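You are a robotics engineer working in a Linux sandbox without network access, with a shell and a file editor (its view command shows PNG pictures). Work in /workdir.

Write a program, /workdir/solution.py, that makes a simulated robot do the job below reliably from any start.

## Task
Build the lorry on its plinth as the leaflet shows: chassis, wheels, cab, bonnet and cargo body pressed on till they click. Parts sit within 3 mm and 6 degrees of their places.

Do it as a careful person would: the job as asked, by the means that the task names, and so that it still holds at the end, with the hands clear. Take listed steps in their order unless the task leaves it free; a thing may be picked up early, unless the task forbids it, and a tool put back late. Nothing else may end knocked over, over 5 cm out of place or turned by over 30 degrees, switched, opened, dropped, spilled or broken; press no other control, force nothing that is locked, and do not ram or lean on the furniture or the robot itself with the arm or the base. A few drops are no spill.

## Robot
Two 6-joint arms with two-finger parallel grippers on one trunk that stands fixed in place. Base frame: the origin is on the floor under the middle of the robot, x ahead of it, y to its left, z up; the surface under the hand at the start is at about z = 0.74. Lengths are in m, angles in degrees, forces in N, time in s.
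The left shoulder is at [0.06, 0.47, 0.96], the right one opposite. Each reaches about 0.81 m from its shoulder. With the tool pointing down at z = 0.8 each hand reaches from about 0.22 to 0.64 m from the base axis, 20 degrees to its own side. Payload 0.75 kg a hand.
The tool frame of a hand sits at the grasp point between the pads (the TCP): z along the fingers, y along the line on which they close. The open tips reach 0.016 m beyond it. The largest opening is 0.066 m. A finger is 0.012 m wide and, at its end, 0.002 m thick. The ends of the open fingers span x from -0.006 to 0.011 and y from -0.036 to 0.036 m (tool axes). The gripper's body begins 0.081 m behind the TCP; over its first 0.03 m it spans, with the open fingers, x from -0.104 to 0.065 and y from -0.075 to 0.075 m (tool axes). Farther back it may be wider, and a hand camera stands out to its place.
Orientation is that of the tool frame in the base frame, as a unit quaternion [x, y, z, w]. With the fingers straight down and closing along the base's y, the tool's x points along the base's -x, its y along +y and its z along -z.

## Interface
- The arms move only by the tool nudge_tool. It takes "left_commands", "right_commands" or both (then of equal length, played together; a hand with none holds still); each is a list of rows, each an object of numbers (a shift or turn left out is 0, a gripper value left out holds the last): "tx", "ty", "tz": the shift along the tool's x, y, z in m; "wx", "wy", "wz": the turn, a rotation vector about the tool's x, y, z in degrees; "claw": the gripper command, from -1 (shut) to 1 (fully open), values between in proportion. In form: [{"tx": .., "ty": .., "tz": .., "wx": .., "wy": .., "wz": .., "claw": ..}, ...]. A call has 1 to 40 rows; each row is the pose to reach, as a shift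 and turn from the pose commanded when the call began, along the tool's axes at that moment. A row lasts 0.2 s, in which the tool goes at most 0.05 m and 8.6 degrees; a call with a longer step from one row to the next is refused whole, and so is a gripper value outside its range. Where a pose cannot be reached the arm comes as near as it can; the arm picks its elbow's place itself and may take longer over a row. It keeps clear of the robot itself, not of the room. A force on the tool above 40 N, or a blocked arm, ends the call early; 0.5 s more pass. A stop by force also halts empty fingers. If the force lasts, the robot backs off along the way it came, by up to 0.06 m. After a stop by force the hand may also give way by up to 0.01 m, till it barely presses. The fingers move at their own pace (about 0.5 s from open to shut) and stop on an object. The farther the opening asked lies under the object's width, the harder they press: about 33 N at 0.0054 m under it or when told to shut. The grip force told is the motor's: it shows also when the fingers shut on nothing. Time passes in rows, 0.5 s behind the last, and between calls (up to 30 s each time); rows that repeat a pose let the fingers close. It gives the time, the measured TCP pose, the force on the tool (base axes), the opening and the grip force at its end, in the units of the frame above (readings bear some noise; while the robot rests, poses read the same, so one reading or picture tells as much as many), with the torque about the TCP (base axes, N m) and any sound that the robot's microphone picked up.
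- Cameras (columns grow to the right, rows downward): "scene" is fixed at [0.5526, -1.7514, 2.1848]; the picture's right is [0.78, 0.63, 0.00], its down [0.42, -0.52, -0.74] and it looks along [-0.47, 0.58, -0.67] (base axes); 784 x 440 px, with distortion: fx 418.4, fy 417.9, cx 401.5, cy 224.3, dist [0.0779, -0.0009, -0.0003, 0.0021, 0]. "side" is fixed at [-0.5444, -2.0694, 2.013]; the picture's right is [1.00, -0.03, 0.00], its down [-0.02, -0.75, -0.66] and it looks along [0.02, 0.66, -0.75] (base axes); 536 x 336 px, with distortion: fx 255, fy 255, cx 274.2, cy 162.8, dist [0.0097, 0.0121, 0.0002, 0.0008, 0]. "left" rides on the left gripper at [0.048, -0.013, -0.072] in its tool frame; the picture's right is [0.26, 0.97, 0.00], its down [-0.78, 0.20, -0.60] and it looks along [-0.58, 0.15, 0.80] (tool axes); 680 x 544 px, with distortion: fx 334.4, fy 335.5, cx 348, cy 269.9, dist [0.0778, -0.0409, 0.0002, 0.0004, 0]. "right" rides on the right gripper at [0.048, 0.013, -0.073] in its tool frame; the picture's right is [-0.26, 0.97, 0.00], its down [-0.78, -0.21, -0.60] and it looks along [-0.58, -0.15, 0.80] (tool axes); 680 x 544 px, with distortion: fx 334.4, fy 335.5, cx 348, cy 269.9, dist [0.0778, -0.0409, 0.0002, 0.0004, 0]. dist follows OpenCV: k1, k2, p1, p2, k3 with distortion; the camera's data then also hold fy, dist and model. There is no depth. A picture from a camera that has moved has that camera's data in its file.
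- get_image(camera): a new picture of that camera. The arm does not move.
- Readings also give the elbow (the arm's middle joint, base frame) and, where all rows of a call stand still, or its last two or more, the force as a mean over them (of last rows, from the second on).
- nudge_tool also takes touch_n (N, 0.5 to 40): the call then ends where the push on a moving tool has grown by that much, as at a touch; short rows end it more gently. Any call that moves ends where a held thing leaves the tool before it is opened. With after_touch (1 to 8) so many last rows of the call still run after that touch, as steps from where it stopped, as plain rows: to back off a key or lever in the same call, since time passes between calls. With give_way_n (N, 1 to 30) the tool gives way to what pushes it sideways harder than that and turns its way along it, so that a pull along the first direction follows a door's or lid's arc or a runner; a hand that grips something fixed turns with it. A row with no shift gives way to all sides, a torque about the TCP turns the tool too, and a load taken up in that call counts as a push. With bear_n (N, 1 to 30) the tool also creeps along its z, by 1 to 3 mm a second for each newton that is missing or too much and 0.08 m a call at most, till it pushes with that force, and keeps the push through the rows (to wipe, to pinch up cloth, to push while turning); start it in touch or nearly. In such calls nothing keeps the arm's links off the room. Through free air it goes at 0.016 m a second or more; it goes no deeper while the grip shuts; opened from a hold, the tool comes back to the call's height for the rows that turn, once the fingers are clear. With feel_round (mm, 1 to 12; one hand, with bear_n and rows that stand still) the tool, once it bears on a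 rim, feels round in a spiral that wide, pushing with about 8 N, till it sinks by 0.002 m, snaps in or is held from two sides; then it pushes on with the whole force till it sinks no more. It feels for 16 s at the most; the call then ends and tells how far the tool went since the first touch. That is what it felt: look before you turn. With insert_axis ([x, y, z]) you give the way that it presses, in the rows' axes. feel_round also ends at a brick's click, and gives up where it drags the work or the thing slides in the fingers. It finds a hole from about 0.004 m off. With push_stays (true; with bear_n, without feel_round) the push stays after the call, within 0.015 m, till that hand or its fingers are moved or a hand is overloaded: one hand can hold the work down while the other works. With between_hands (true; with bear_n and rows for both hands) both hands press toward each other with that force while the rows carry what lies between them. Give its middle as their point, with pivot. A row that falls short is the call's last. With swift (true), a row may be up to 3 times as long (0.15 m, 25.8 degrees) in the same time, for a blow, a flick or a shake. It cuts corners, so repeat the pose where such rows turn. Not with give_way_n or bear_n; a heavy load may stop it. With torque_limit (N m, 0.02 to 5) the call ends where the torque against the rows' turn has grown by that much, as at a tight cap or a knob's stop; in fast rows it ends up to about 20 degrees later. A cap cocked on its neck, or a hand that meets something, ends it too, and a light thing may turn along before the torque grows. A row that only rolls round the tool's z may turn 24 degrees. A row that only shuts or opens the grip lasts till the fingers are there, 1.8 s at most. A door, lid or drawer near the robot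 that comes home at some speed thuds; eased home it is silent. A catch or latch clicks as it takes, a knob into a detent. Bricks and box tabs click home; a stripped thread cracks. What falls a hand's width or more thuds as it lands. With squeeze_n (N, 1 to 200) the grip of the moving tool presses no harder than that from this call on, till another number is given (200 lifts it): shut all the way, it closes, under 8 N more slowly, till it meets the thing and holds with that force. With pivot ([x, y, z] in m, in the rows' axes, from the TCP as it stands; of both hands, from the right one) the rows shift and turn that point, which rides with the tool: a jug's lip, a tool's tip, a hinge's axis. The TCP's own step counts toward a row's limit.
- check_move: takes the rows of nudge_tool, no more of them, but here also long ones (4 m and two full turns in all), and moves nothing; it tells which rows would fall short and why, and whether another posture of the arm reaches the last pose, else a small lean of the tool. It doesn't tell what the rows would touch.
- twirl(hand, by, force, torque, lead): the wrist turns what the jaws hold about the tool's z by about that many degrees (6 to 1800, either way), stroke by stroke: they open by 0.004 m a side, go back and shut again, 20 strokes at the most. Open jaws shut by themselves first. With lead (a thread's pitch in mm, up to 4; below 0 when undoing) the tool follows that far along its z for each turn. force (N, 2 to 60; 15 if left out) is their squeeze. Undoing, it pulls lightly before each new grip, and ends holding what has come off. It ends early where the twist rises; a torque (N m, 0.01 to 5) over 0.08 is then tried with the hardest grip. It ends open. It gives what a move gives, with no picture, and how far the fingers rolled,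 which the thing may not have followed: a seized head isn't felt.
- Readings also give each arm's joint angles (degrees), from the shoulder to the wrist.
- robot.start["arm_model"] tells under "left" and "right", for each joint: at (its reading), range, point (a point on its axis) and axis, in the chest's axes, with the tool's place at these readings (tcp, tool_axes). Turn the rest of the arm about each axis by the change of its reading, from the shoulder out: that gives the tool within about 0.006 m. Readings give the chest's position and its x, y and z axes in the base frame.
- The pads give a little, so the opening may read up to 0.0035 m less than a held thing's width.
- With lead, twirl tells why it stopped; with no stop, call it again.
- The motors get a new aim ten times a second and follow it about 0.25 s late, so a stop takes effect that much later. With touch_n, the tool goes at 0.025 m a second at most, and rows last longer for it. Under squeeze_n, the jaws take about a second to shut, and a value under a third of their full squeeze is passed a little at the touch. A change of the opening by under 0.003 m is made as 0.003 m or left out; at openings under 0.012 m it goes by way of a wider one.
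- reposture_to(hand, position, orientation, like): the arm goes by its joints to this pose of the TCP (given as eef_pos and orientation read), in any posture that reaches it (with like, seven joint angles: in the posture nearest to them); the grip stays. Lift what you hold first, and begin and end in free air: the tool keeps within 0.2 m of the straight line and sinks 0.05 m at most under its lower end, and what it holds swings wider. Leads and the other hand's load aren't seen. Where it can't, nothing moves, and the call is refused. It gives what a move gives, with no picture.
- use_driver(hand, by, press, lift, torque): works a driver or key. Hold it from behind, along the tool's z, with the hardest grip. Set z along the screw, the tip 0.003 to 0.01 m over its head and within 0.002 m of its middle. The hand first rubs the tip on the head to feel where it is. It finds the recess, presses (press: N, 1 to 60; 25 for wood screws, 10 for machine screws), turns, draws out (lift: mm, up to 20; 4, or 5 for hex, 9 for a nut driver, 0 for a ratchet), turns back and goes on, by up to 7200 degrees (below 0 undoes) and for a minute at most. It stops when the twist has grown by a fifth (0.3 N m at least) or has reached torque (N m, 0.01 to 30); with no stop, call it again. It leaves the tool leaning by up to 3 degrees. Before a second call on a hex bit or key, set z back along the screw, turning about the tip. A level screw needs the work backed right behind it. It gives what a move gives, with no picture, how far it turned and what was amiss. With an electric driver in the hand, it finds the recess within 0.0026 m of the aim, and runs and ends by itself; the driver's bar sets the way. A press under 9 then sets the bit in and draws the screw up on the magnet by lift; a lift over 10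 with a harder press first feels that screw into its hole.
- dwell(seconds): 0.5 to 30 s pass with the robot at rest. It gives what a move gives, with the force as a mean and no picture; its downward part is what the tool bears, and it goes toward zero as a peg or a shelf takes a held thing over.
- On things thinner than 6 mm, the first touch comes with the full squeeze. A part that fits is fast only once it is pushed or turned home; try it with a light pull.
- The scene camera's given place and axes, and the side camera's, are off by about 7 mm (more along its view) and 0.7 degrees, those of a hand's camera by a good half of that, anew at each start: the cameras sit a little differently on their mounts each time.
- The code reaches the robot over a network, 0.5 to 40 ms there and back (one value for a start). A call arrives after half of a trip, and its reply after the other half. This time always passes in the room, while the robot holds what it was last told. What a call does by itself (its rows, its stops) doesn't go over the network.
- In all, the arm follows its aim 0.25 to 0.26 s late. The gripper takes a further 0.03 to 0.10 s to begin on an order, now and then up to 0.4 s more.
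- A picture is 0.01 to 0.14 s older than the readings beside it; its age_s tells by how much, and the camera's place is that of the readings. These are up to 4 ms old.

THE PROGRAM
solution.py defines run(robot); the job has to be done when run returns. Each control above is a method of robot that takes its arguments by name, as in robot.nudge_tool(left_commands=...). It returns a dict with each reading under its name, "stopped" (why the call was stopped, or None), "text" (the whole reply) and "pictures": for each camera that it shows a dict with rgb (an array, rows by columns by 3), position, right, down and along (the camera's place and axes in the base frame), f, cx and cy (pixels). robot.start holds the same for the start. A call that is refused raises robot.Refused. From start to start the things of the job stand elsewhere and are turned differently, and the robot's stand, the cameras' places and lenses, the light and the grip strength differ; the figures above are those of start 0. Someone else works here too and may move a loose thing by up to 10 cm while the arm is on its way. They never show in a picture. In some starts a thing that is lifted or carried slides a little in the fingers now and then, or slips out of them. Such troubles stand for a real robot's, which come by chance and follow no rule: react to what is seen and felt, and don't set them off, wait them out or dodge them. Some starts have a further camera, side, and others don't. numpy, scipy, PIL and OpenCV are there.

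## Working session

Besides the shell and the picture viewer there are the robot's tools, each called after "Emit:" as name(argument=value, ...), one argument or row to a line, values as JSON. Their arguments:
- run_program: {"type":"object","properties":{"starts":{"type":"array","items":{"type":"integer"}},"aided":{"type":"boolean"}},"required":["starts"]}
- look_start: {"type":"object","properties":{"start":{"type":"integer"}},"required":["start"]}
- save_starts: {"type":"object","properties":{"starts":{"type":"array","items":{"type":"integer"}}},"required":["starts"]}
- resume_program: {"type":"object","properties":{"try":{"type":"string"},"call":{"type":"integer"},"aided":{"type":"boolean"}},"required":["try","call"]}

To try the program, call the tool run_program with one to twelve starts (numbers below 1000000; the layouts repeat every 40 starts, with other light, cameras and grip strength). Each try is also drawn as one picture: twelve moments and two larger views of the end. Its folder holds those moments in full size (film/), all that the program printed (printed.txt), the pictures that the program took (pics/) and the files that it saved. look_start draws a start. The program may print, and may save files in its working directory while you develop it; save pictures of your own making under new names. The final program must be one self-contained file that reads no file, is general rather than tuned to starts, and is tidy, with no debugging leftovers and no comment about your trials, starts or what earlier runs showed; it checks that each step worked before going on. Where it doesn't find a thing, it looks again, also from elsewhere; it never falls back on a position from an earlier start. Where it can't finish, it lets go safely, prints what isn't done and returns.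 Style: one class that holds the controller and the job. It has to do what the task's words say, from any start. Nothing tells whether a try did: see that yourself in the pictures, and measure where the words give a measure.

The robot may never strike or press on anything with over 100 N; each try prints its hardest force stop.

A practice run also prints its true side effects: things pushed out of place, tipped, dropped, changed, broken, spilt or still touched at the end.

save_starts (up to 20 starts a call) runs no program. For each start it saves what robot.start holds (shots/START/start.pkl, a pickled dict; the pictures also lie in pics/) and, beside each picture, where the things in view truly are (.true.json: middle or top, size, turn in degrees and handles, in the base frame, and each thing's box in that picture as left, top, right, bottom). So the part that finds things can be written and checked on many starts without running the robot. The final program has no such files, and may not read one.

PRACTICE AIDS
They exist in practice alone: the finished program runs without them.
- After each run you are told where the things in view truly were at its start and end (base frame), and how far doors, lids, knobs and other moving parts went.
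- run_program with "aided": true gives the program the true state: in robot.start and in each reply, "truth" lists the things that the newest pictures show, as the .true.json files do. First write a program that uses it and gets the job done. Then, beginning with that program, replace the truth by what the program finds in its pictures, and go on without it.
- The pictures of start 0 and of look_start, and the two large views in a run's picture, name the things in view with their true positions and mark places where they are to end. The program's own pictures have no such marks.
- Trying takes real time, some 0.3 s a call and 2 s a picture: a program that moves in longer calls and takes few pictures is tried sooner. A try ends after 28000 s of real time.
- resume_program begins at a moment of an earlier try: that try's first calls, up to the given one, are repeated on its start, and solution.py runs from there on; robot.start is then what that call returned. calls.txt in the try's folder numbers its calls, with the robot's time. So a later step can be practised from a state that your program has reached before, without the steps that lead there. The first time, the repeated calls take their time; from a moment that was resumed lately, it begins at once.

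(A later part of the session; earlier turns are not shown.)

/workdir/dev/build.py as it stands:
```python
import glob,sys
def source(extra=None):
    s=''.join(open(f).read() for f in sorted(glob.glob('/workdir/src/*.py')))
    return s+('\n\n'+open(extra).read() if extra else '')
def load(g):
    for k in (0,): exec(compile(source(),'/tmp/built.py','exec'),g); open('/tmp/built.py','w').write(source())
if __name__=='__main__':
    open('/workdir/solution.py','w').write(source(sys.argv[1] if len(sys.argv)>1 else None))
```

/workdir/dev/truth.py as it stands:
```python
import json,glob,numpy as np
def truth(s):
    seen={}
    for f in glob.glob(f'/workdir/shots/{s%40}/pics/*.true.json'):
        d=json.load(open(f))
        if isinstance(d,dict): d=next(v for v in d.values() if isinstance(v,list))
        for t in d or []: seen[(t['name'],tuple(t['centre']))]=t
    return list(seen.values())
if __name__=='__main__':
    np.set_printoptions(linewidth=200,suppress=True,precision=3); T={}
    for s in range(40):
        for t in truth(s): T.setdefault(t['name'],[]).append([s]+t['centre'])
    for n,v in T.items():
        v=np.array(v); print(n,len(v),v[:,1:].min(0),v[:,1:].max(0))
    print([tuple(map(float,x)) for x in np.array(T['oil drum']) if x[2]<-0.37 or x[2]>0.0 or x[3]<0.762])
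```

```bash
cd /workdir && cat src/h_plan.py
```

```text
    # ------------------------------------------------------------ choosing grasps

    def grasps(self, kind):
        """All tool poses, in a part's axes, that pinch it and touch it nowhere else."""
        form, rows = self.forms[kind], []
        for point, axis, width, cost in PINCHES[kind]:
            turns = about(axis, np.arange(0, 360, 7.5)) @ np.array([np.cross(axis, -Z), axis, -Z]).T
            turns = np.concatenate([turns, turns @ turn(Z, 180)])
            tools, width = pose(np.array(point) / 1000 - turns @ PINCH_POINT, turns), width / 1000
            for opening, back in ((width + 0.002, 0), (width + 0.009, 0), (width + 0.009, 0.012), (width + 0.009, 0.025)):
                points, radii = self.hand_balls(min(opening, FULL_OPENING))
                tools = tools[clearance([(form, np.eye(4))], tools, points - Z * back, radii / 2, 0.001) > 0]
            rows += [(T, width, cost) for T in tools]
        tools, widths, costs = map(np.array, zip(*rows))
        spins = np.arange(0, 360, 15 if kind in ROUND else 180 if kind in REVERSIBLE else 360)
        return Record(tools=tools, widths=widths, costs=costs, twins=pose(rotation=about(Z, spins)))

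    def awkwardness(self, arm, tools, lift):
        """A cost for each of many grasping poses, from the joints' limits, the tool's slant and the table."""
        costs = np.full(tools.shape[:-2], np.inf)
        wrist = tools[..., :3, 3] - tools[..., :3, 2] * HAND - [0.06, 0.47 * arm.side, 0.96]
        above = (tools[..., 2, 2] < 0.2) & (np.linalg.norm(wrist, axis=-1) < UPPER_ARM + FOREARM)
        above[above] = tools[above][:, 2, 3] + (tools[above][:, 2, :3] @ self.hand_corners.T).min(-1) > TABLE
        tools = tools[above]
        q = joints_for(arm.side, np.stack([tools, pose(lift) @ tools, tools @ pose(-Z * HOVER)])) - np.degrees(arm.calibration[:6])
        margins = np.minimum(q - JOINT_LOW, JOINT_HIGH - q).min(0)
        strain = (np.exp(-np.maximum(margins, 0) / [8, 8, 18, 15, 10, 10]) * [1, 1, 2, 1, 1.5, 1]).sum(-1)
        costs[above] = np.where(margins.min(-1) > 0, strain + 2 * (1 + tools[:, 2, 2]), np.inf)
        return costs

    def ratings(self, arm, body, T, lift, play):
        """For each grasp of a part posed at T: its cost, and the like-looking turn of the part that it needs."""
        grasps, items = body.form.grasps, self.obstacles([body])
        tools = T @ grasps.twins @ grasps.tools[:, None]
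        costs, checked = self.awkwardness(arm, tools, lift), np.zeros(tools.shape[:2], bool)
        rows = np.arange(len(costs))
        for _ in range(6):
            twin = costs.argmin(1)
            due = np.isfinite(costs[rows, twin]) & ~checked[rows, twin]
            for width in set(grasps.widths[due]):
                k = np.flatnonzero(due & (grasps.widths == width))
                at = tools[k, twin[k]]
                way = np.stack([at, pose(lift / 3) @ at] + [at @ pose(-Z * back) for back in (0.015, 0.03, HOVER)], 1)
                gaps = self.room(arm, self.joints(arm, way.reshape(-1, 4, 4)), opening_for(width, play), items, 0.006)
                gaps = gaps.reshape(len(k), -1).min(1)
                costs[k, twin[k]] += np.where(gaps > 0, 3 * (1 - gaps / 0.006) ** 2, np.inf)
                checked[k, twin[k]] = True
        costs[~checked] = np.inf
        return Record(costs=costs.min(1), twins=grasps.twins[costs.argmin(1)])

    def best_grasp(self, body, starts, ends):
        """The cheapest grasp of either arm, given both arms' ratings at the start and at the end."""
        grasps = body.form.grasps
        totals = np.array([start.costs + end.costs + grasps.costs + body.shunned for start, end in zip(starts, ends)])
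        a, k = np.unravel_index(totals.argmin(), totals.shape)
        return Record(cost=totals[a, k], arm=self.arms[a], tool=grasps.tools[k], width=grasps.widths[k],
                      start=starts[a].twins[k], end=ends[a].twins[k], stop=None)

    def both_ratings(self, body, T, lift, play):
        return [self.ratings(arm, body, T, lift, play) for arm in self.arms]

    def free_spots(self, body):
        """A few level places, well within an arm's reach, with room to set a part down."""
        grid, radius = pixel_grid((0.28, -0.56), (0.6, 0.6), 0.02), body.form.size / 2
        levels = np.array([self.ground(grid + way * radius * 0.8) for way in unit(pixel_grid((-1, -1), (2, 2), 1))])
        points = np.c_[grid, levels[0] + 0.017]
        others = [(other.form, self.where(other)) for other in self.parts if other.found and other is not body]
        stands = [(self.forms[arm.name + ' stands'], mat.T) for arm, mat in zip(self.arms, self.mats)]
        gaps = clearance(others + stands, pose(points), np.zeros((1, 3)), radius, 0.05)
        inside = np.abs(grid[:, 0] - self.table[1][0, 3]) < 0.17 - radius
        good = (np.ptp(levels, axis=0) == 0) & (levels[0] < TABLE + 0.01) & (gaps > 0.004) & inside
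        spots = []
        for arm in self.arms:
            worth = np.where(good, gaps - 0.25 * np.abs(np.hypot(grid[:, 0] - 0.06, grid[:, 1] - 0.47 * arm.side) - 0.4), -np.inf)
            worth[grid[:, 1] * arm.side < 0] = -np.inf
            while np.isfinite(worth.max()) and len(spots) < 4 + 4 * (arm is self.right):
                spots.append(points[worth.argmax()] - Z * 0.017)
                worth[np.linalg.norm(grid - spots[-1][:2], axis=1) < 0.06] = -np.inf
        return spots

    def stops(self, body):
        """Poses in which a part can be set down on the table."""
        form, poses = body.form, []
        for R, height in form.rests:
            turns = about(Z, np.arange(0, 360, 360 if body.kind in ROUND and abs(R[2, 2]) > 0.9 else 15)) @ R
            poses += [T for spot in self.free_spots(body) for T in pose(spot + Z * height, turns) @ pose(-centre(form))]
        if not poses:
            raise Setback('no room on the table')
        return np.array(poses)

    def plan(self, body, starts, ends):
        """The grasp that takes a part to its goal or, where there is none, to a better way of lying on the table."""
        grasps, best = body.form.grasps, self.best_grasp(body, starts, ends)
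        if best.cost < REGRASP_COST:
            return best
        stops, tools = self.stops(body), grasps.twins[::1 + 2 * (body.kind in ROUND)] @ grasps.tools[:, None]
        at = [np.array([self.awkwardness(arm, stop @ tools, Z * LIFT).min(1) for stop in stops]) + grasps.costs
              for arm in self.arms]
        first, second = (np.min([(a + rating.costs).min(1) for a, rating in zip(at, both)], 0) for both in (starts, ends))
        detour = 40 - 10 * stops[:, 2, 2]
        totals = first + np.minimum(second, detour)
        for k in np.argsort(totals)[:10]:
            if totals[k] + REGRASP_COST / 2 >= best.cost:
                break
            drops, picks = (self.both_ratings(body, stops[k], Z * LIFT, play) for play in (DROP_PLAY, PICK_PLAY))
            option = self.best_grasp(body, starts, drops)
            option.cost += min(self.best_grasp(body, picks, ends).cost, detour[k]) + REGRASP_COST / 2
            if option.cost < best.cost:
                best, best.stop = option, stops[k]
        return best

    def fingertip_pose(self, arm, point, normal, carried=(), shift=np.eye(4)):
        """The cost and the pose of the best way to put the shut fingertips to a surface that then moves by a shift."""
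        corners = TIP_CORNERS @ np.swapaxes(self.pokes, 1, 2)
        weights = np.exp(((corners @ normal).min(1, keepdims=True) - corners @ normal) / 0.0005)
        tools = pose(point - np.einsum('nk,nki->ni', weights, corners) / weights.sum(1)[:, None], self.pokes)
        costs = np.maximum(*[self.awkwardness(arm, T @ tools, Z * LIFT) for T in (np.eye(4), shift)])
        costs += 1.5 * (1 + tools[:, :3, 2] @ normal)
        order = np.argsort(costs)[:min(np.isfinite(costs).sum(), 300)]
        if not len(order):
            return np.inf, None
        tools, costs = tools[order], costs[order]
        checks = [(pose(normal * 0.004), self.obstacles(), 0.004), (np.eye(4), self.limbs(self.other(arm)), 0.04),
                  (pose(normal * 0.006 + Z * 0.015), self.obstacles(), 0.006),
                  (pose(normal * 0.006 + Z * LIFT), self.obstacles(), 0.006)]
        if carried:
            checks += [(step(gap(np.eye(4), shift) * share), self.obstacles(carried), 0.003) for share in (0.3, 0.6, 1)]
        for T, items, limit in checks:
            gaps = self.room(arm, self.joints(arm, T @ tools), 0.0, items, limit)
            costs += np.where(gaps > 0.3 * limit, 3 * (1 - gaps / limit) ** 2, np.inf)
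        return costs.min(), tools[costs.argmin()]
```

```bash
cd /workdir && cat src/i_job.py
```

```text
    # ------------------------------------------------------------ pressing and sliding

    def touch(self, arm, T, normal):
        """Brings the shut fingertips to just before a surface, where T would touch it."""
        self.open_to(arm, 0)
        self.travel(arm, self.joints(arm, pose(normal * 0.006 + Z * LIFT) @ T))
        before = self.where(self.plinth)
        self.observe(arm)
        T = self.where(self.plinth) @ inverse(before) @ T
        self.settle(arm, pose(normal * 0.005) @ T, 0.001)
        self.observe(arm)
        self.settle(arm, pose(normal * 0.001) @ T, 0.001)

    def withdraw(self, arm, normal):
        self.relax(arm)
        self.follow(arm, self.line(arm, pose(normal * 0.005) @ self.tool(arm)), 0.3, learn=False)
        self.follow(arm, self.line(arm, pose(Z * LIFT) @ self.tool(arm)), 0.4)

    def poke(self, arms, points, normal, forces):
        """Presses with the fingertips on the handiest of some (point, cost) pairs; returns the arm, still pressing."""
        options = [(cost + extra, T, arm) for arm in arms for point, extra in points
                   for cost, T in [self.fingertip_pose(arm, point, normal)]]
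        cost, T, arm = min(options, key=lambda option: option[0])
        if not np.isfinite(cost):
            raise Setback('no way to press')
        if len(arms) > 1:
            self.park(self.other(arm))
        self.park(arm) if arm.adrift else None
        self.touch(arm, T, normal)
        self.push(arm, -normal, TIP_CORNERS.mean(0), forces)
        return arm

    def brace(self, arm, index):
        """Holds the plinth down opposite a wheel, so that pressing the wheel on does not slide it."""
        wheel = STEPS[index][1][0] / 1000
        points = [(apply(self.plinth.T, (x, -0.058 * np.sign(STEPS[index][1][1]), 0.0117)), 12 * abs(x - wheel))
                  for x in (-0.055, -0.025, 0.005, 0.04)]
        self.poke([arm], points, Z, BRACE_FORCES)

    def riders(self, slab):
        """A slab with all that stands on it."""
        loose = [part for part in self.parts if part.found and part.parent is None]
        return [slab] + [part for part in self.parts if part.parent is slab] + [
            part for part in loose if (np.abs(apply(inverse(slab.T), self.middle(part))[:2]) < slab.form.high[:2]).all()]

    def slides_freely(self, slab, goal):
        rim = slab.form.points[(slab.form.solid == 0) & (slab.form.points[:, 2] < 0.001) & (slab.form.lottery < 0.2)]
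        way = np.array([slab.T @ step(gap(slab.T, goal) * share) for share in np.linspace(0, 1, 6)])
        gaps = clearance([self.platform] + self.items(self.riders(slab)), way, rim + Z * 0.005, 0.0, 0.008)
        return gaps.min() > gaps[0] - 0.003

    def shove(self, slab, goal):
        """Slides the plinth or a mat to a pose, held by its edges between the fingertips of both hands."""
        for arm in self.arms:
            self.park(arm)
        riders, start, half = self.riders(slab), slab.T, slab.form.highs[0]
        normals = [start[:3, 1] * arm.side for arm in self.arms]
        options = [[self.fingertip_pose(arm, apply(start, (x, half[1] * arm.side, half[2] * 0.58)), normal, riders,
                                        goal @ inverse(start)) for arm, normal in zip(self.arms, normals)] + [(x * x / half[1], None)]
                   for x in (0.03, 0, -0.03, -0.06, -0.1, -0.14)]
        holds = min(options, key=lambda option: sum(cost for cost, _ in option))
        if not np.isfinite(sum(cost for cost, _ in holds)):
            raise Setback('no way to take hold of the ' + slab.kind)
        holds = [inverse(start) @ T for _, T in holds[:2]]
        for arm, hold, normal in zip(self.arms, holds, normals):
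            self.touch(arm, slab.T @ hold, normal)
        start, motion = slab.T, gap(slab.T, goal)
        drag = unit(goal[:3, 3] - start[:3, 3]) * half[2] * 450
        way = start @ np.array([step(motion * share) for share in np.linspace(0, 1, int(np.linalg.norm(motion[:3]) / 0.005) + 4)])
        for poses, squeeze, pull in ((way[:1], 0.4, 0), (way[:1], 1, 0), (way[1:], 1, 1), (way[-1:], 0, 0)):
            self.drive([(arm, self.track(arm, self.joints(arm, poses @ hold), 9, drag * pull - normal * SQUEEZE * squeeze)[0])
                        for arm, hold, normal in zip(self.arms, holds, normals)])
        for body in riders:
            if body.parent is None:
                body.T = goal @ inverse(start) @ body.T
                self.doubt(body, (8, 8, 0.1 if body is slab else 1), (0.02, 0.02, 3))
        for arm, normal in zip(self.arms, normals):
            self.withdraw(arm, normal)
        for arm in self.arms:
            self.park(arm)
        self.find_slab(slab, riders)

    def find_slab(self, slab, riders=()):
        """Finds the plinth or a mat again after it has moved, and takes the loose things on it along."""
        arm = self.left if slab.T[1, 3] > 0 else self.right
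        arm = self.other(arm) if self.other(arm).held else arm
        start, loose = slab.T, [body for body in riders[1:] if body.parent is None]
        for body in loose:
            body.hidden = True
        for k, (along, turned) in enumerate(SPOT_VIEWS[:2]):
            self.face(arm, slab.T[:3, 3], np.array(along) * [1, arm.side, 1], 0.36, turned)
            if k == 0:
                self.doubt(slab, (15, 15, 0.1), (0.02, 0.02, 5))
            self.observe(arm, WIDEST_FIT if k == 0 else WIDE_FIT)
        for body in loose:
            body.T, body.hidden = slab.T @ inverse(start) @ body.T, False
            self.doubt(body, (2, 2, 1), (1, 1, 3))
        self.park(arm)

    # ------------------------------------------------------------ handling parts

    def goal(self, index):
        """A part's place on the plinth, reckoned from the part that carries it."""
        nominal = [pose(np.array(place) / 1000, turn(X, angle)) for _, place, angle, _ in STEPS]
        carrier = 15 if index > 15 else CARRIERS.get(STEPS[index][0], 0)
        return self.parts[carrier].T @ inverse(nominal[carrier]) @ nominal[index] if index else nominal[0]

    def misfit(self, index):
        """How far a part is from its place: sideways, in height and in degrees."""
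        body = self.parts[index]
        goal, middle = self.plinth.T @ self.goal(index), pose(centre(body.form))
        errors = np.array([gap(goal @ twin @ middle, self.where(body) @ middle) for twin in body.form.grasps.twins])
        errors[:, 5] *= body.kind not in ROUND
        error = errors[np.linalg.norm(errors[:, 3:], axis=1).argmin()]
        return np.linalg.norm(error[:2]), error[2], np.degrees(np.linalg.norm(error[3:]))

    def widest(self, arm, body, T, width, play):
        """The widest opening, up to some play, with which the fingers clear all but a part on their way to T."""
        q = self.joints(arm, T @ pose(np.outer([0, 0.012, 0.025, HOVER], -Z)))
        for share in (1, 0.7, 0.5, 0.35, 0.2):
            opening = opening_for(width, play * share)
            if self.room(arm, q, opening, self.obstacles([body] * (share < 0.6))).min() > 0.002 * share:
                break
        return opening

    def pick(self, body, grasp, lift):
        arm, body.T = grasp.arm, body.T @ grasp.start

        def target(back):
            return self.where(body) @ grasp.tool @ pose(-Z * back)

        self.open_to(arm, self.widest(arm, body, target(0), grasp.width, 0.012))
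        self.travel(arm, self.joints(arm, target(HOVER)))
        self.doubt(body, (3, 3, 1), (2, 2, 4))
        for back, schedule in ((0.02, WIDE_FIT), (0, FINE_FIT), (0, FINE_FIT)):
            expected = self.middle(body)
            self.observe(arm, schedule)
            if body.score < 0.3 or np.linalg.norm(self.middle(body) - expected) > 0.012:
                body.found = body.sure = False
                raise Setback('the ' + body.kind + ' is not where it was')
            self.settle(arm, target(back), 0.0015)
        self.open_to(arm, 0)
        if abs(arm.width - grasp.width + 0.0012) > min(0.004, 0.55 * grasp.width):
            body.sure = False
            self.open_to(arm, opening_for(grasp.width, 0.004))
            raise Setback('the fingers missed the ' + body.kind)
        self.attach(body, arm)
        arm.grip = grasp.width
        body.T = inverse(grasp.tool @ inverse(step(gap(inverse(body.T), grasp.tool) * [1, 0, 1, 0, 1, 0])))
        self.follow(arm, self.line(arm, pose(lift) @ self.tool(arm)), 0.4)

    def holding(self, arm):
        return arm.width > max(arm.grip - 0.006, 0.3 * arm.grip)

    def inspect(self, arm):
        """Looks how the part sits in the hand now."""
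        for schedule in (WIDE_FIT, WIDEST_FIT):
            self.doubt(arm.held, (3, 0.4, 3), (1.5, 6, 1.5))
            self.observe(arm, schedule)
            if arm.held.score > 0.4:
                break
        if not self.holding(arm):
            raise Setback('the ' + arm.held.kind + ' has slipped out')

    def let_go(self, arm, parent):
        body = arm.held
        opening = self.widest(arm, body, self.tool(arm), arm.grip, 0.006)
        self.attach(body, parent)
        self.open_to(arm, opening)
        self.follow(arm, self.line(arm, self.tool(arm) @ pose(-Z * HOVER)), 0.4)
        self.doubt(body, 1.5, 2)
        self.observe(arm)

    def lower(self, arm, goal, up, depth, slack):
        """Lowers the held part by a depth into the pose that goal() gives, feeling for the way where it catches."""
        body = arm.held

        def target(level):
            return pose(up * level) @ goal() @ inverse(body.T)

        def height():
            return (self.middle(body) - apply(goal(), centre(body.form))) @ up

        self.travel(arm, self.joints(arm, target(depth + 0.015)))
        for _ in range(3):
            self.inspect(arm)
            q = self.joints(arm, np.array([target(level) for level in (0, depth / 2, depth + 0.0025)]))
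            if joint_room(q).min() < -3 or self.room(arm, q, arm.width, self.obstacles([body])).min() < -0.001:
                raise Setback('the ' + body.kind + ' sits badly in the fingers')
            for _ in range(2):
                self.settle(arm, target(depth + 0.0025), 0.0005)
                self.observe(arm)
            self.note('before', gap(goal(), self.where(body)))
            level, feels = depth + 0.0025, 2 * (depth > 0)
            while level > slack:
                level = max(level - 0.0065, slack - 0.001)
                self.follow(arm, self.line(arm, target(level)), 0.12, learn=False)
                if height() > max(level, slack) + 0.0025:
                    self.note('caught', gap(goal(), self.where(body)))
                    if not feels:
                        break
                    axis = (-up @ self.tool(arm)[:3, :3]).round(4).tolist()
                    self.play([(arm, [arm.command] * 2)], bear_n=6, insert_axis=axis, feel_round=3)
                    self.note('felt', gap(goal(), self.where(body)))
                    level, feels = height(), feels - 1
            if depth and 0.0008 < height() - slack < 0.003:
                self.push(arm, -up, apply(body.T, centre(body.form)), (4, 7))
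                self.relax(arm)
            self.shake(body, (1, 0.2, 1), (1, 2, 1))
            self.observe(arm)
            self.note('down', gap(goal(), self.where(body)))
            if height() < slack + 0.002:
                return
            self.follow(arm, self.line(arm, pose(up * (depth + 0.008 - height())) @ self.tool(arm)), 0.2, learn=False)
        raise Setback('the ' + body.kind + ' does not go down')

    def set_down(self, arm, stop):
        body = arm.held
        self.lower(arm, lambda: stop, Z, 0.0, 0.0)
        self.let_go(arm, None)
        body.sure = body.score > 0.4

    def set_aside(self, arm):
        """Puts the held part on the table in whatever way its present grasp allows."""
        body = arm.held
        stops = (self.stops(body)[:, None] @ body.form.grasps.twins).reshape(-1, 4, 4)
        tools = stops @ inverse(body.T)
        costs = self.awkwardness(arm, tools, Z * LIFT) - stops[:, 2, 2]
        for k in np.argsort(costs)[:min(np.isfinite(costs).sum(), 60)]:
            q = self.joints(arm, tools[k] @ pose(np.outer([0, 0.02, HOVER], -Z)))
            if self.room(arm, q, opening_for(arm.grip, 0.002), self.obstacles([body])).min() > 0.001:
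                return self.set_down(arm, stops[k])
        raise Setback('no place to put the ' + body.kind)

    # ------------------------------------------------------------ the job

    def press_home(self, index, holder=None):
        """Presses a part on till it clicks: in the grip of the arm that holds it, or else with a fingertip."""
        body, up = self.parts[index], (self.plinth.T @ self.goal(index))[:3, 2]
        arms, helper = self.arms, None
        if body.kind == 'wheel':
            arms = [holder or (self.left if up[1] > 0 else self.right)]
            helper = self.other(arms[0])
            self.brace(helper, index)
        if holder:
            self.push(holder, -up, body.T[:3, 3], CLICK_FORCES[:-2])
            body.clicked = self.clicked
            self.relax(holder)
            self.shake(body, (2, 0.2, 2), (1, 2, 1))
            self.shake(self.plinth, (1, 1, 0), (0, 0, 0.5))
            self.observe(holder)
            self.let_go(holder, self.plinth)
        if not body.clicked:
            point = apply(self.where(body), np.array(CLICKS[index]) / 1000)
            arm = self.poke(arms, [(point, 0)], up, CLICK_FORCES)
            body.clicked = self.clicked
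            self.withdraw(arm, up)
            self.shake(body, 1, 1)
            self.shake(self.plinth, (1, 1, 0), (0, 0, 0.5))
            self.observe(arm)
        if helper:
            self.withdraw(helper, Z)
            self.park(helper)

    def insert(self, index, grasp):
        arm, body = grasp.arm, self.parts[index]
        up = (self.plinth.T @ self.goal(index))[:3, 2]
        slack = 0.0 if index not in CLICKS else 0.003 if body.kind == 'wheel' else 0.002
        self.lower(arm, lambda: self.plinth.T @ self.goal(index) @ grasp.end, up, STEPS[index][3] / 1000, slack)
        if index in CLICKS and np.linalg.norm(apply(inverse(body.T), PINCH_POINT)[:2]) < 0.012:
            self.press_home(index, arm)
        else:
            self.let_go(arm, self.plinth)

    def seated(self, index, slack=0.0):
        aside, height, angle = self.misfit(index)
        return self.parts[index].score > 0.3 and aside < 0.0022 and abs(height) < 0.002 + slack and angle < 4.5

    def confirm(self, index):
        """Checks a part that was let go at its place, from more sides if it looks wrong, and gets its click."""
        body = self.parts[index]
        slack = 0.003 * (index in CLICKS and not body.clicked)
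        if not self.seated(index, slack):
            self.doubt(body, 3, 5)
            self.look_round(self.middle(body), 0.2)
        if slack and self.seated(index, slack):
            self.press_home(index)
            slack = 0.0 if body.clicked else -0.001
        self.note(f'result {np.round(self.misfit(index), 4)} score {body.score:.2f} click {body.clicked}')
        if not self.seated(index, slack):
            body.found = body.sure = body.score > 0.35
            raise Setback('the ' + body.kind + ' is not seated')
        body.T, body.fitted = self.goal(index), True
        self.doubt(body, 0.4, (0.3, 0.3, 0.6))

    def end_ratings(self, index):
        goal = self.plinth.T @ self.goal(index)
        return self.both_ratings(self.parts[index], goal, goal[:3, 2] * (STEPS[index][3] / 1000 + 0.015), DROP_PLAY)

    def better_station(self, index, starts, ends):
        """Where to slide the plinth if a part's place is awkward to reach; None if it had best stay."""
        body, here = self.parts[index], self.plinth.T

        def cost(ratings):
            alone = min((rating.costs + body.form.grasps.costs).min() for rating in ratings)
            return alone if alone < AWKWARD else min(self.best_grasp(body, starts, ratings).cost - 2, alone + 2)

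        best = cost(ends) - 1, None
        if best[0] < AWKWARD - 1:
            return None
        x = max(self.table[1][0, 3] - (0.14 if self.parts[8].fitted else 0.08), 0.35)
        for aside, yaw in [(aside, yaw) for aside in (0, -0.02, 0.02) for yaw in (0, -8, 8)]:
            station = pose((x, (self.mats[0].T[1, 3] + self.mats[1].T[1, 3]) / 2 + aside, TABLE), turn(Z, yaw))
            if self.slides_freely(self.plinth, station):
                self.plinth.T = station
                option = cost(self.end_ratings(index)) + 20 * abs(aside) + 0.04 * abs(yaw), station
                self.plinth.T, best = here, option if option[0] < best[0] else best
        return best[1]

    def draw_mat(self, parts):
        """Draws the right mat nearer if one of these parts lies on it out of reach."""
        mat = self.mats[1]

        def reach(body, shift):
            grasps = body.form.grasps
            tools = pose(shift) @ body.T @ grasps.twins @ grasps.tools[:, None]
            return min((self.awkwardness(arm, tools, Z * LIFT).min(1) + grasps.costs).min() for arm in self.arms)

        parts = [body for body in self.riders(mat)[1:] if any(body is part for part in parts)]
        for shift in np.outer([0, 0.04, 0.06, 0.08], -X):
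            parts = [body for body in parts if reach(body, shift) > AWKWARD - 1]
            if not parts:
                break
        goal = pose(shift) @ mat.T
        if shift.any() and goal[0, 3] > mat.home[0, 3] - 0.1 and self.slides_freely(mat, goal):
            self.shove(mat, goal)

    def fit(self, index):
        """One go at a step: it ends with the part fitted, or lying better for the next go."""
        body = self.parts[index]
        if not body.sure:
            self.locate(body)
        lift = Z * LIFT
        if self.misfit(index)[0] < 0.008:
            lift = (self.plinth.T @ self.goal(index))[:3, 2] * (STEPS[index][3] / 1000 + 0.015)
        starts, ends = self.both_ratings(body, self.where(body), lift, PICK_PLAY), self.end_ratings(index)
        station = self.better_station(index, starts, ends)
        if station is not None:
            self.note('station', gap(self.plinth.T, station))
            return self.shove(self.plinth, station)
        grasp = self.plan(body, starts, ends)
        self.note(f'plan {grasp.arm.name} {grasp.cost:.1f} regrasp {grasp.stop is not None}', gap(np.eye(4), grasp.tool))
        if not np.isfinite(grasp.cost):
            body.sure = False
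            self.draw_mat([body])
            raise Setback('no way to grasp the ' + body.kind)
        for arm in self.arms:
            if arm is not grasp.arm or arm.adrift:
                self.park(arm)
        alike = np.linalg.norm(body.form.grasps.tools - grasp.tool, axis=(1, 2)) < 0.45
        body.shunned, body.clicked = body.shunned + 0.7 * alike, False
        self.pick(body, grasp, lift)
        if grasp.stop is not None:
            return self.set_down(grasp.arm, grasp.stop @ grasp.end)
        self.insert(index, grasp)
        self.confirm(index)

    def recover(self):
        """After a setback: frees the hands, puts down what they hold and takes them out of the way."""
        for arm in self.arms:
            if arm.held and not self.holding(arm):
                arm.held.found = arm.held.sure = False
                self.attach(arm.held, None)
            if np.abs(arm.q - PARK).max() > 4:
                self.relax(arm)
                self.back_off(arm)
        for arm in sorted(self.arms, key=lambda arm: bool(arm.held)):
            self.park(arm)
            if arm.held:
                self.set_aside(arm)
                self.park(arm)

    def persist(self, action, done, goes):
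        """Repeats an action, recovering from its setbacks, until it is done or the goes are used up."""
        trouble = None
        for _ in range(goes):
            if done():
                break
            try:
                if trouble:
                    self.recover()
                trouble = None
                action()
            except (Setback, ValueError, self.robot.Refused) as setback:
                trouble = setback
                self.setback(setback)
        return done()

    def at_home(self, slab):
        error = gap(slab.home, slab.T)
        return np.linalg.norm(error[:3]) < 0.025 and abs(error[5]) < np.radians(12)

    def build(self):
        self.find_parts(self.survey())
        slabs = [self.plinth, self.mats[1]]
        for slab in slabs:
            slab.home = slab.T
        self.draw_mat(self.parts)
        for index, body in enumerate(self.parts):
            self.tag = f'{index} {body.kind}'
            if not self.persist(lambda: self.fit(index), lambda: body.fitted, 6):
                print('Not done: step', index, body.kind)
                break
        self.tag = 'end'
        for slab in slabs:
            self.persist(lambda: self.shove(slab, slab.home), lambda: self.at_home(slab), 3)
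        for arm in self.arms:
            self.park(arm)
```

```bash
cd /workdir && cat dev/harness.py dev/t_job.py dev/mk.sh dev/lg.sh dev/snap.py; ls dev runs | head -120
```

```text
import pickle, time, traceback
np.set_printoptions(precision=1, suppress=True, linewidth=200)
class Logged:
    def __init__(s, robot, log): s.robot, s.log, s.start, s.Refused, s.n, s.t, s.calls = robot, log, robot.start, robot.Refused, 0, 0, []
    def __getattr__(s, name):
        def call(**k):
            r = getattr(s.robot, name)(**k); s.n += 1
            if name == 'get_image':
                s.picture = r['pictures'][k['camera']]
                if 'heard' in r['text']: s.log('  #%d image %s' % (s.n, r['text']))
                return r
            s.t = r.get('time', s.t)
            hands = [h for h in ('left', 'right') if h + '_commands' in k or k.get('hand') == h]
            s.calls.append((s.n, name, k, {a: b for a, b in r.items() if a != 'pictures'}))
            extra = [l for l in r['text'].splitlines() if not l.startswith(('time', 'left', 'right', 'chest'))]
            s.log('  #%d %s %s %s' % (s.n, name[:6], ' '.join('%s n%d %s F%s w%.1f g%.0f' % (h[0], len(k.get(h + '_commands', [])),
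                  np.array([k[h + '_commands'][-1][a] * 1e3 for a in ('tx', 'ty', 'tz')]) if h + '_commands' in k else '', np.array(r[h + '_force']), r[h + '_gripper_width'] * 1e3, r[h + '_grip_force']) for h in hands),
                  {a: b for a, b in k.items() if a not in ('left_commands', 'right_commands', 'position', 'orientation', 'like', 'hand')} or '') + ' | '.join(extra))
            return r
        return call
class Dev(LorryBuilder):
    def __init__(s, robot):
        s.file = open('log.txt', 'w'); s.k = 0; s.tag = 'survey'; s.store = open('views.pkl', 'wb')
        super().__init__(Logged(robot, s.write))
    def write(s, text): s.file.write(text + '\n'); s.file.flush()
    def note(s, text, v=None):
        s.write('%5.0f %s: %s %s' % (s.robot.t, s.tag, text, '' if v is None else '%s %s' % (v[:3] * 1e3, np.degrees(v[3:]))))
    def setback(s, e):
        s.note('SETBACK %r' % e); s.write(''.join(traceback.format_tb(e.__traceback__)[-4:]) if not isinstance(e, Setback) else '    at ' + '>'.join(f.name for f in traceback.extract_tb(e.__traceback__)))
    def judge(s, body, fits, margin):
        super().judge(body, fits, margin)
        s.note('judge %s found %s sure %s at %s up %s | ' % (body.kind, body.found, body.sure, s.middle(body) * 1e3, np.round(body.T[2, :3] * 10)) + ' '.join('%.0f(c%.0f s%.2f n%d)' % (f.rating, f.colours, f.score, f.seen) for f in fits))
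    def shove(s, slab, goal):
        s.note('shove ' + slab.kind, gap(slab.T, goal)); super().shove(slab, goal); s.note('shoved', gap(goal, slab.T))
    def snapshot(s):
        return dict(bodies=[(b.kind, b.T.copy(), b.found, None if b.parent is None else getattr(b.parent, 'name', 'plinth')) for b in s.bodies],
                    cal=[a.calibration.copy() for a in s.arms], reply={k: v for k, v in s.reply.items() if k != 'pictures'}, cov=np.float32(s.covariance.diagonal()))
    def look(s, arm):
        view = super().look(arm); s.k += 1; view.k = s.k
        pic = dict(s.robot.picture)
        pic['rgb'] = s.robot.n; pickle.dump((arm.name, pic, s.snapshot(), s.tag), s.store); s.store.flush()
        return view
    def observe(s, arm, *a, **k):
        before = {id(b): s.where(b) for b in s.bodies}; tool = s.tool(arm)
        view = super().observe(arm, *a, **k)
        items, owners = s.scene(view); im = np.ascontiguousarray((255 * np.clip(view.rgb / 255, 0, 1) ** 0.75).astype(np.uint8)[..., ::-1])
        e = outline(view, items, [i for i, o in enumerate(owners) if o is not None], 4.0)
        for (u, v), i in zip(e.uv, e.item): im[int(v + .5), int(u + .5)] = (0, 255, 255) if owners[i] is arm.held else (255, 0, 255)
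        cv2.putText(im, '%d %s' % (s.k, s.tag), (5, 535), 0, 0.7, (0, 255, 0), 2); cv2.imwrite('ov%03d.jpg' % s.k, im, [1, 85])
        s.write('  look %d tool moved %s ' % (s.k, gap(tool, s.tool(arm))[:3] * 1e3) + ' '.join('%s:%.2f/%d' % (b.kind[:4], b.score, b.seen) for b in s.bodies if b.found and b.seen > 40))
        return view
    def finish(s):
        pickle.dump(s.robot.calls, open('calls.pkl', 'wb'))
def run(robot):
    b = Dev(robot)
    try:
        b.build()
    except Exception:
        b.write(traceback.format_exc()); print(traceback.format_exc()[-300:])
    b.finish()
#!/bin/sh
# builds solution.py = src + harness + given test
cat /workdir/dev/harness.py "$1" > /tmp/t2.py && python3 /workdir/dev/build.py /tmp/t2.py && python3 -m py_compile /workdir/solution.py
#!/bin/sh
# lg.sh run start : notes only
grep -v '^  #\|^  look' runs/$1_start$2/log.txt | grep -v 'survey: judge' | sed 's/  */ /g' | cut -c1-${3:-150}
"""offline: load a logged view (vNNN.pkl) with the state that the program had before it"""
from replay import *
_B={}
def load(folder,k):
    f=open(f'/workdir/runs/{folder}/views.pkl','rb')
    for _ in range(k): name,pic,snap,tag=pickle.load(f)
    files=sorted((p for p in glob.glob(f'/workdir/runs/{folder}/pics/*.png') if '/000_' not in p),key=lambda p:int(os.path.basename(p).split('_')[0]))
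    pic['rgb']=cv2.imread(files[k-1])[...,::-1].copy()
    class R:
        start=snap['reply']
        def get_image(s,camera): return {'pictures':{camera:pic}}
    if 'b' not in _B: _B['b']=LorryBuilder(R())
    b=_B['b']; b.robot=R(); b.read(R.start); b.bodies=[]; b.covariance=np.eye(36)
    for a in b.arms: a.held=None
    for kind,T,found,parent in snap['bodies']:
        x=b.add_body(kind); x.T,x.found=T.copy(),found; x.fitted=parent=='plinth'; x.sure=found
        x.parent=None if parent is None else b.bodies[2] if parent=='plinth' else getattr(b,parent)
        if parent in('left','right'): x.parent.held=x
    b.mats,b.plinth,b.parts=b.bodies[:2],b.bodies[2] if len(b.bodies)>2 else None,b.bodies[3:]
    b.covariance=np.float64(snap['cov']); b.covariance=np.diag(b.covariance) if b.covariance.ndim==1 else b.covariance
    for a,c in zip(b.arms,snap['cal']): a.calibration=c.copy()
    b.table,b.leaflet=((form,pose((b.mats[0].T[0,3],0,TABLE))) for form,_ in (b.table,b.leaflet))
    arm=getattr(b,name)
    return b,arm,b.look(arm),tag
dev:
ba.py
base0.py
build.py
cache
cam.py
chk_find.py
chk_plan.py
dry.py
eng.py
fake.py
fitcal.py
fric.py
grip0.py
grip1.py
harness.py
kin.py
lg.sh
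m0.py
masks5.pkl
mk.sh
models.py
ov.py
params.json
plot.py
replay.py
resid.py
sheet.py
show.py
snap.py
state5.pkl
stiff.py
t_exp.py
t_id.py
t_job.py
t_survey.py
testA.py
tone_stats.py
truth.py
up.py

runs:
002_start1
004_start0
005_start3
006_start3
007_start5
008_start5
009_start5
010_start11
010_start13
010_start17
010_start20
010_start24
010_start27
010_start28
010_start3
010_start31
010_start36
010_start39
010_start6
011_start28
011_start5
011_start6
012_start28
012_start5
012_start6
012_start9
013_start11
013_start13
013_start17
013_start20
013_start24
013_start27
013_start28
013_start3
013_start36
013_start5
013_start6
013_start9
014_start17
014_start28
014_start5
```

```bash
cd /workdir && sh dev/lg.sh 013 5 170; ls runs/013_start5 | grep -v '^ov' 
```

```text
 85 0 chassis: plan left 0.3 regrasp False [-0.4 0. 30. ] [ 0. 180. 0.]
 118 0 chassis: before [-1.1 0.9 9.9] [ 0.1 -0. -0. ]
 127 0 chassis: down [0.2 0.5 2.1] [ 0.2 -0.4 -0.1]
 138 0 chassis: result [0. 0. 0.6] score 0.70 click True 
 138 1 wheel: plan left 1.0 regrasp False [12. -0. 3.6] [-127.3 -0. 127.3]
 174 1 wheel: before [-0.3 -0. 16. ] [-0.2 -0. 0.2]
 180 1 wheel: down [-0.4 0.8 3.5] [-0. 0.4 -0.2]
 221 1 wheel: result [0. 0. 0.2] score 0.57 click True 
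 221 2 wheel: plan left 0.4 regrasp False [-11.4 0. 5.1] [ 0. 97.5 0. ]
 254 2 wheel: before [-0.4 0.6 16.8] [ 0.2 -0.2 0. ]
 260 2 wheel: down [-0.5 -0.4 3.3] [ 0. -0.1 -0.1]
 305 2 wheel: result [0. 0. 0.1] score 0.64 click True 
 305 3 wheel: plan right 1.3 regrasp False [-8.6 0. 9.1] [ 0. 120. 0.]
 348 3 wheel: before [-0.1 -0.2 15.7] [-0.1 -0.1 0.2]
 353 3 wheel: down [1.5 0. 3.4] [ 0.1 -0.2 0.3]
 393 3 wheel: result [0. 0. 0.1] score 0.53 click True 
 393 4 wheel: plan right 1.5 regrasp False [12.5 0. 1.3] [ -0. -112.5 -0. ]
 434 4 wheel: before [-0.7 0.8 16.6] [-0.1 0.1 -0. ]
 439 4 wheel: down [-0.6 0. 3.7] [ 0.2 0.4 -0.1]
 516 4 wheel: result [0. 0. 0.2] score 0.55 click True 
 516 5 radiator: plan left 0.3 regrasp False [-0. 5.1 41.4] [ 123.4 -123.4 8.1]
 553 5 radiator: before [ 0.2 0.4 10.2] [-0.1 -0.1 0.1]
 558 5 radiator: down [-1.1 -0.1 -0.3] [0.1 0.2 0. ]
 562 5 radiator: result [0. 0. 2.7] score 0.59 click False 
 562 6 engine: plan left 1.1 regrasp False [-5.1 -0. 26.4] [179.6 0. 11.8]
 599 6 engine: before [ 0. -0.3 10.8] [-0.1 -0. -0.1]
 603 6 engine: down [ 0.6 -0.1 0. ] [-0.1 -0.2 -0.1]
 608 6 engine: result [0. 0. 1.4] score 0.63 click False 
 608 7 cab: plan left 0.2 regrasp False [ 0. -3.6 47. ] [127.3 127.3 0. ]
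 641 7 cab: before [ 0.3 0.3 10.5] [-0. 0.1 0. ]
 647 7 cab: down [ 1.2 -0.4 1.5] [-0.2 -0.1 0.3]
 659 7 cab: result [0. 0. 0.4] score 0.65 click True 
 659 8 bonnet: plan left 0.3 regrasp False [ 9.1 0. 46.4] [ -0. -172.5 -0. ]
 691 8 bonnet: before [ 0. -0.2 52.3] [-0.1 0.1 -0. ]
 697 8 bonnet: caught [ 4.2 0.1 37.6] [-0.4 -0.7 0.1]
 712 8 bonnet: felt [ 6.5 0.1 32.2] [-1.1 -0.2 -0.2]
 714 8 bonnet: caught [ 7.3 0.1 31.3] [-0.6 -0.9 -0.1]
 727 8 bonnet: felt [ 5.3 -3.1 20.6] [-1.8 -1.7 0.1]
 730 8 bonnet: caught [ 4.8 -2.1 22.2] [-0.9 -0.9 0.1]
 730 8 bonnet: down [ 4.8 -2.1 22.1] [-0.9 -0.9 0.1]
 752 8 bonnet: before [ 0.5 -1. 54.5] [-0.3 -0.2 -0.1]
 757 8 bonnet: caught [ 1.4 -0.4 44.3] [-0.3 -0.5 -0.1]
 766 8 bonnet: felt [0.6 0.7 1.1] [1.3 1. 0.3]
 766 8 bonnet: down [1.1 0.7 1.3] [ 1.3 -0.1 0.4]
 779 8 bonnet: result [0. 0. 0.7] score 0.68 click True 
 779 9 steering: plan left 1.4 regrasp False [ 0.4 0. 48. ] [ 0. 165. 0.]
 837 9 steering: before [ 0.5 0. 11.6] [-0.1 -0.2 -0.3]
 842 9 steering: caught [0.2 1.2 2.5] [ 0.2 -0.2 0.1]
 856 9 steering: felt [ 4.4 0.2 -2.2] [ 0.5 -0.6 0.4]
 856 9 steering: down [ 4.6 0.2 -2.1] [ 0.6 -0.3 0.4]
 881 9 steering: result [ 0. -0. 0.5] score 0.33 click False 
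 881 10 seat: plan left 5.2 regrasp False [-5.5 -0. 44.9] [166.3 0. 68.9]
 931 10 seat: before [ 0.1 -0.1 10.9] [-0.2 0.1 -0. ]
 937 10 seat: down [ 0.5 0.1 -0.3] [ 0. -0.6 0.1]
 942 10 seat: result [0. 0. 1.1] score 0.45 click False 
 942 11 seat: plan left 4.9 regrasp False [-5.5 -0. 44.9] [166.3 0. 68.9]
 965 11 seat: SETBACK Setback('the seat sits badly in the fingers') 
 at persist><lambda>>fit>insert>lower
 980 11 seat: SETBACK Setback('no place to put the seat') 
 at persist>recover>set_aside
 980 11 seat: SETBACK Setback('no place to put the seat') 
 at persist>recover>set_aside
 980 11 seat: SETBACK Setback('no place to put the seat') 
 at persist>recover>set_aside
 980 11 seat: SETBACK Setback('no place to put the seat') 
 at persist>recover>set_aside
 980 11 seat: SETBACK Setback('no place to put the seat') 
 at persist>recover>set_aside
calls.pkl
calls.txt
film
film.png
log.txt
pics
printed.txt
solution.py
views.pkl
```

```bash
cd /workdir && sh dev/lg.sh 013 24 170 | head -70; cat dev/fric.py | head -60; cat dev/replay.py | head -60
```

```text
 80 survey: shove right mat [-40. 0.1 -0. ] [0. 0. 0.]
 163 survey: shoved [ 1. 0. -0.] [ 0. -0. -0.4]
 163 0 chassis: plan left 0.7 regrasp False [-10.6 -0. 28.7] [178.5 0. 23.5]
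 199 0 chassis: before [0.2 0.5 9.5] [ 0. -0. 0.2]
 203 0 chassis: down [-1.1 -1. 1.3] [ 0.4 0.1 -0.3]
 215 0 chassis: result [0. 0. 0.4] score 0.71 click True 
 215 1 wheel: plan left 0.7 regrasp False [ 9.7 -0. 7.9] [-149.7 -0. 100. ]
 259 1 wheel: before [ 0.4 0.9 15.9] [ 0.2 -0.1 -0.1]
 265 1 wheel: down [-0.3 0.6 2.7] [-0. -0.1 0.1]
 312 1 wheel: result [0. 0. 0.5] score 0.63 click True 
 312 2 wheel: plan left 0.8 regrasp False [-10.7 0. 6.6] [ 0. 105. 0.]
 348 2 wheel: before [-0.3 0.5 16.2] [-0.1 -0.1 0.4]
 354 2 wheel: down [-0.3 0.1 3.3] [ 0.3 -0.2 0.2]
 401 2 wheel: result [0. 0. 0.2] score 0.60 click True 
 401 3 wheel: plan right 1.2 regrasp False [-8.6 0. 9.1] [ 0. 120. 0.]
 447 3 wheel: before [ 0.3 0.2 16.5] [-0.1 -0.1 0.2]
 453 3 wheel: down [ 1.2 -0.1 3.5] [-0.3 -0.6 0.4]
 495 3 wheel: result [0. 0. 0.3] score 0.56 click True 
 495 4 wheel: plan right 1.6 regrasp False [ 9.7 -0. 7.9] [-149.7 -0. 100. ]
 537 4 wheel: before [-0.7 0.3 16.7] [-0.1 0.2 0.1]
 541 4 wheel: caught [-1.9 -1.4 7.7] [ 0.1 0.5 -0.2]
 549 4 wheel: felt [-2.3 -2.8 -2.4] [-1.6 0.8 -0.2]
 549 4 wheel: down [-2.8 -2.7 -2.8] [-1.4 -1.6 -0.1]
 585 4 wheel: SETBACK Setback('no way to press') 
 at persist><lambda>>fit>insert>press_home>poke
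 605 4 wheel: plan right 3.6 regrasp False [-9.7 0. 9.9] [ 0. 112.5 0. ]
 656 4 wheel: before [ 0.3 -0.8 17. ] [ 0.5 -0.5 -0.3]
 662 4 wheel: down [ 1. -1.8 2.9] [-0.4 -0.1 -0.2]
 767 4 wheel: result [ 0. -0. 2.2] score 0.12 click False 
 767 4 wheel: SETBACK Setback('the wheel is not seated') 
 at persist><lambda>>fit>confirm
 808 4 wheel: judge wheel found True sure False at [539.3 -22.4 758.4] up [ 4. 2. -9.] | 983(c753 s0.68 n658) 386(c436 s0.42 n469) 318(c418 s0.38 n450) 305(c565 s0.30 n69
 838 4 wheel: judge wheel found True sure True at [539. -21.7 758.7] up [-1. 4. -9.] | 2049(c1881 s0.53 n1260) 297(c-292 s0.50 n1455) 102(c702 s0.18 n974) 71(c662 s0.16 n
 838 4 wheel: plan right 56.6 regrasp True [ 7.9 -0. -9.7] [-35.1 -0. 176.5]
 880 4 wheel: before [-0.1 -0.2 -2.4] [-0.2 0. -0. ]
 882 4 wheel: down [ 0.2 1.2 -0.8] [-0.6 0.2 -0. ]
 887 4 wheel: plan right 7.2 regrasp True [-10.2 0. -7.3] [ 0. 37.5 0. ]
 920 4 wheel: SETBACK Setback('stopped in row 11 (right hand): the held thing left the tool; the commanded pose is now the measured one') 
 at persist><lambda>>fit>set_down>lower>travel>follow>drive
 955 4 wheel: judge wheel found True sure False at [ 483.9 -526.9 766.5] up [9. 5. 0.] | 957(c789 s0.59 n571) 599(c451 s0.54 n629) 41(c327 s0.18 n582) -84(c124 s0.10 n532
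 990 4 wheel: judge wheel found True sure True at [ 483.5 -527.7 766.9] up [9. 4. 0.] | 1937(c2186 s0.45 n931) 1224(c1504 s0.41 n987) 113(c1006 s0.13 n792) -138(c381 s0.0
 990 4 wheel: plan right 1.8 regrasp False [12.5 0. 1.3] [ -0. -112.5 -0. ]
 1046 4 wheel: before [-0.5 0.4 16.9] [-0.2 0.2 -0.1]
 1051 4 wheel: down [-1.2 2.8 3.2] [ 0.6 0.5 -0.4]
 1170 4 wheel: result [ 0. -0. 8.2] score 0.12 click False 
 1170 4 wheel: SETBACK Setback('the wheel is not seated') 
 at persist><lambda>>fit>confirm
 1210 4 wheel: judge wheel found True sure False at [562. 103.3 780.6] up [ 9. 4. -1.] | 322(c336 s0.44 n391) 230(c303 s0.37 n433) 199(c303 s0.34 n410) 125(c210 s0.32 n29
 1245 4 wheel: judge wheel found True sure True at [561.6 104.6 777.8] up [ 9. 4. -0.] | 873(c931 s0.45 n756) 690(c1175 s0.32 n700) 524(c936 s0.31 n824) 428(c862 s0.28 n7
 1245 4 wheel: plan left 13.1 regrasp True [10.7 0. -6.6] [ 0. -75. 0.]
 1283 4 wheel: SETBACK Setback('no clear way') 
 at persist><lambda>>fit>set_down>lower>travel
 1283 end: shove right mat [38.4 0.2 -0.2] [-0. 0. 0.5]
 1283 end: SETBACK Setback('no clear way') 
 at persist><lambda>>shove>shove>park>travel
 1309 end: before [12.4 2.7 -4.2] [-0.4 -1.1 -0.7]
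 1312 end: caught [12.3 3.2 -4.4] [-0.1 -1.2 -1.2]
 1312 end: down [12.2 3.1 -4.7] [-0.1 -1.3 -1.2]
 1327 end: SETBACK Setback('stopped in row 3 (left hand): the force on the tool passed its limit at 45 N (the readings are from after the stop); the commanded pose is now
 at persist>recover>set_aside>set_down>lower>settle>follow>drive
 1354 end: before [ 8.6 -2.6 -2.8] [ 0.2 -0.7 0.3]
 1356 end: SETBACK Setback('stopped in row 5 (left hand): the force on the tool passed its limit at 41 N (the readings are from after the stop); the commanded pose is now
 at persist>recover>set_aside>set_down>lower>follow>drive
from replay import *
def moves(folder):
    calls=pickle.load(open(f'/workdir/runs/{folder}/calls.pkl','rb')); cmd={}; out=[]; clean={}; last={}; tl={}
    for n,name,k,r in calls:
        for h,side in (('left',1),('right',-1)):
            T=pose(r[h+'_eef_pos'],Rotation.from_quat(r[h+'_orientation']).as_matrix()); q=joints_for(side,T)
            if name=='reposture_to' and k['hand']==h: cmd[h]=pose(k['position'],Rotation.from_quat(k['orientation']).as_matrix()); clean[h]=True
            elif h+'_commands' in k:
                c0=joints_for(side,cmd[h])
                C=[cmd[h]@step(np.array([row[a] for a in('tx','ty','tz','wx','wy','wz')])*([1]*3+[np.pi/180]*3)) for row in k[h+'_commands']]; cmd[h]=C[-1]
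                if 'now the measured' in r['text']: cmd[h]=T; clean[h]=False
                out.append(Record(n=n,side=side,q=q,q0=last[h],c0=c0,c=joints_for(side,np.array(C)),clean=clean[h],F=np.array(r[h+'_force']),g=gravity_load(side,q),t=r['time'],dt=r['time']-tl[h],grip=r[h+'_grip_force']))
            last[h]=q; tl[h]=r['time']
    return out
if __name__=='__main__':
    from plot import *; rows=[]
    for i,f in enumerate(sys.argv[1:]):
        M=[m for m in moves(f) if m.clean and m.side==1 and len(m.c)>=3 and np.linalg.norm(m.F)<5.5 and np.abs(m.c[-1]-m.c0).max()<8]; rows.append([])
        for j in range(6):
            x=np.array([m.c[-2][j]-m.q0[j] for m in M]); y=np.array([m.q[j]-m.q0[j] for m in M]); g=np.array([m.g[j] for m in M])
            L=[.8,2,1.5,.8,1,.8][j]; mid=np.median(x[np.abs(y)<.05]); rows[-1].append(panel(x,y,(mid-L,mid+L),(-.8,.8),g,f[4:]+' q%d'%(j+1)))
    save(rows)
"""offline: rebuild the survey state from a run's raw.pkl"""
import pickle,glob,os,sys,time
sys.path.insert(0,'/workdir/dev')
import build; build.load(globals())
from truth import truth
np.set_printoptions(precision=2,suppress=True,linewidth=200)
RUNS={int(d.split('start')[1]):d for d in sorted(glob.glob('/workdir/runs/009_start*')+glob.glob('/workdir/runs/01[0-3]_start*')) if os.path.exists(d+'/raw.pkl')}
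def replay(start,folder=None):
    raw=pickle.load(open((folder or RUNS[start])+'/raw.pkl','rb'))
    class R:
        start=raw[0][2]
        def get_image(s,camera):
            c,p,r=raw.pop(0); assert c==camera; b.read(r); return {'pictures':{c:p}}
    b=LorryBuilder(R()); b.face=lambda *a,**k:None; b.park=lambda *a,**k:None
    return b,b.survey()
def overlay(b,view,scale=1,only=None,crop=None):
    items,owners=b.scene(view)
    im=cv2.resize(np.clip(view.rgb,0,255).astype(np.uint8),None,fx=scale,fy=scale,interpolation=cv2.INTER_CUBIC)
    ch=[i for i,o in enumerate(owners) if o is not None and (only is None or any(o is x for x in only))]
    if ch:
        e=outline(view,items,ch,2.0)
        for u,v in (e.uv+.5)*scale-.5: cv2.circle(im,(int(round(u)),int(round(v))),0,(255,0,255),-1)
    return im
def sheet(ims,cols,name):
    h=max(i.shape[0] for i in ims); w=max(i.shape[1] for i in ims)
    ims=[cv2.copyMakeBorder(i,0,h-i.shape[0],0,w-i.shape[1],0) for i in ims]
    ims+= [np.zeros_like(ims[0])]*(-len(ims)%cols)
    cv2.imwrite(name,np.vstack([np.hstack(ims[k:k+cols]) for k in range(0,len(ims),cols)])[...,::-1])
def crop(b,view,body,size=300,dots=True,pad=1.25):
    P=apply(inverse(b.camera(view))@b.where(body),np.vstack(body.form.corners)); uv=pixels(view,P); c=(uv.min(0)+uv.max(0))/2; h=np.ptp(uv,axis=0).max()/2*pad+4
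    k=size/(2*h); M=np.array([[k,0,-k*(c[0]-h)],[0,k,-k*(c[1]-h)]]); im=cv2.warpAffine(view.rgb,M,(size,size),flags=cv2.INTER_CUBIC)
    im=(255*np.clip(im/255,0,1)**0.7).astype(np.uint8); items,owners=b.scene(view)
    if dots:
        e=outline(view,items,[i for i,o in enumerate(owners) if o is body],max(1.0,5/k))
        for u,v in e.uv@M[:,:2].T+M[:,2]: cv2.circle(im,(int(round(u)),int(round(v))),1,(255,0,255),-1)
    return im
def state(s):
    """survey state with the parts found (cached)"""
    f=f'/workdir/dev/cache/state{s}.pkl'; os.makedirs('/workdir/dev/cache',exist_ok=True)
    if not os.path.exists(f):
        b,views=replay(s); b.parts=[b.add_body(k) for k,*_ in STEPS]
        for p,T in zip(b.parts,pickle.load(open(f'/tmp/found{s}.pkl','rb'))): p.T,p.found=T,True
        pickle.dump(dict(T=[x.T for x in b.bodies],cal=[a.calibration for a in b.arms],reply=b.reply),open(f,'wb'))
    d=pickle.load(open(f,'rb'))
    class R: start=d['reply']
    b=LorryBuilder(R())
    for k,T in zip(['left mat','right mat','plinth']+[x[0] for x in STEPS],d['T']): x=b.add_body(k); x.T,x.found=T,True
    b.mats,b.plinth,b.parts=b.bodies[:2],b.bodies[2],b.bodies[3:]
    for a,c in zip(b.arms,d['cal']): a.calibration=c
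    b.table,b.leaflet=((form,pose((b.mats[0].T[0,3],0,TABLE))) for form,_ in (b.table,b.leaflet))
    return b
```

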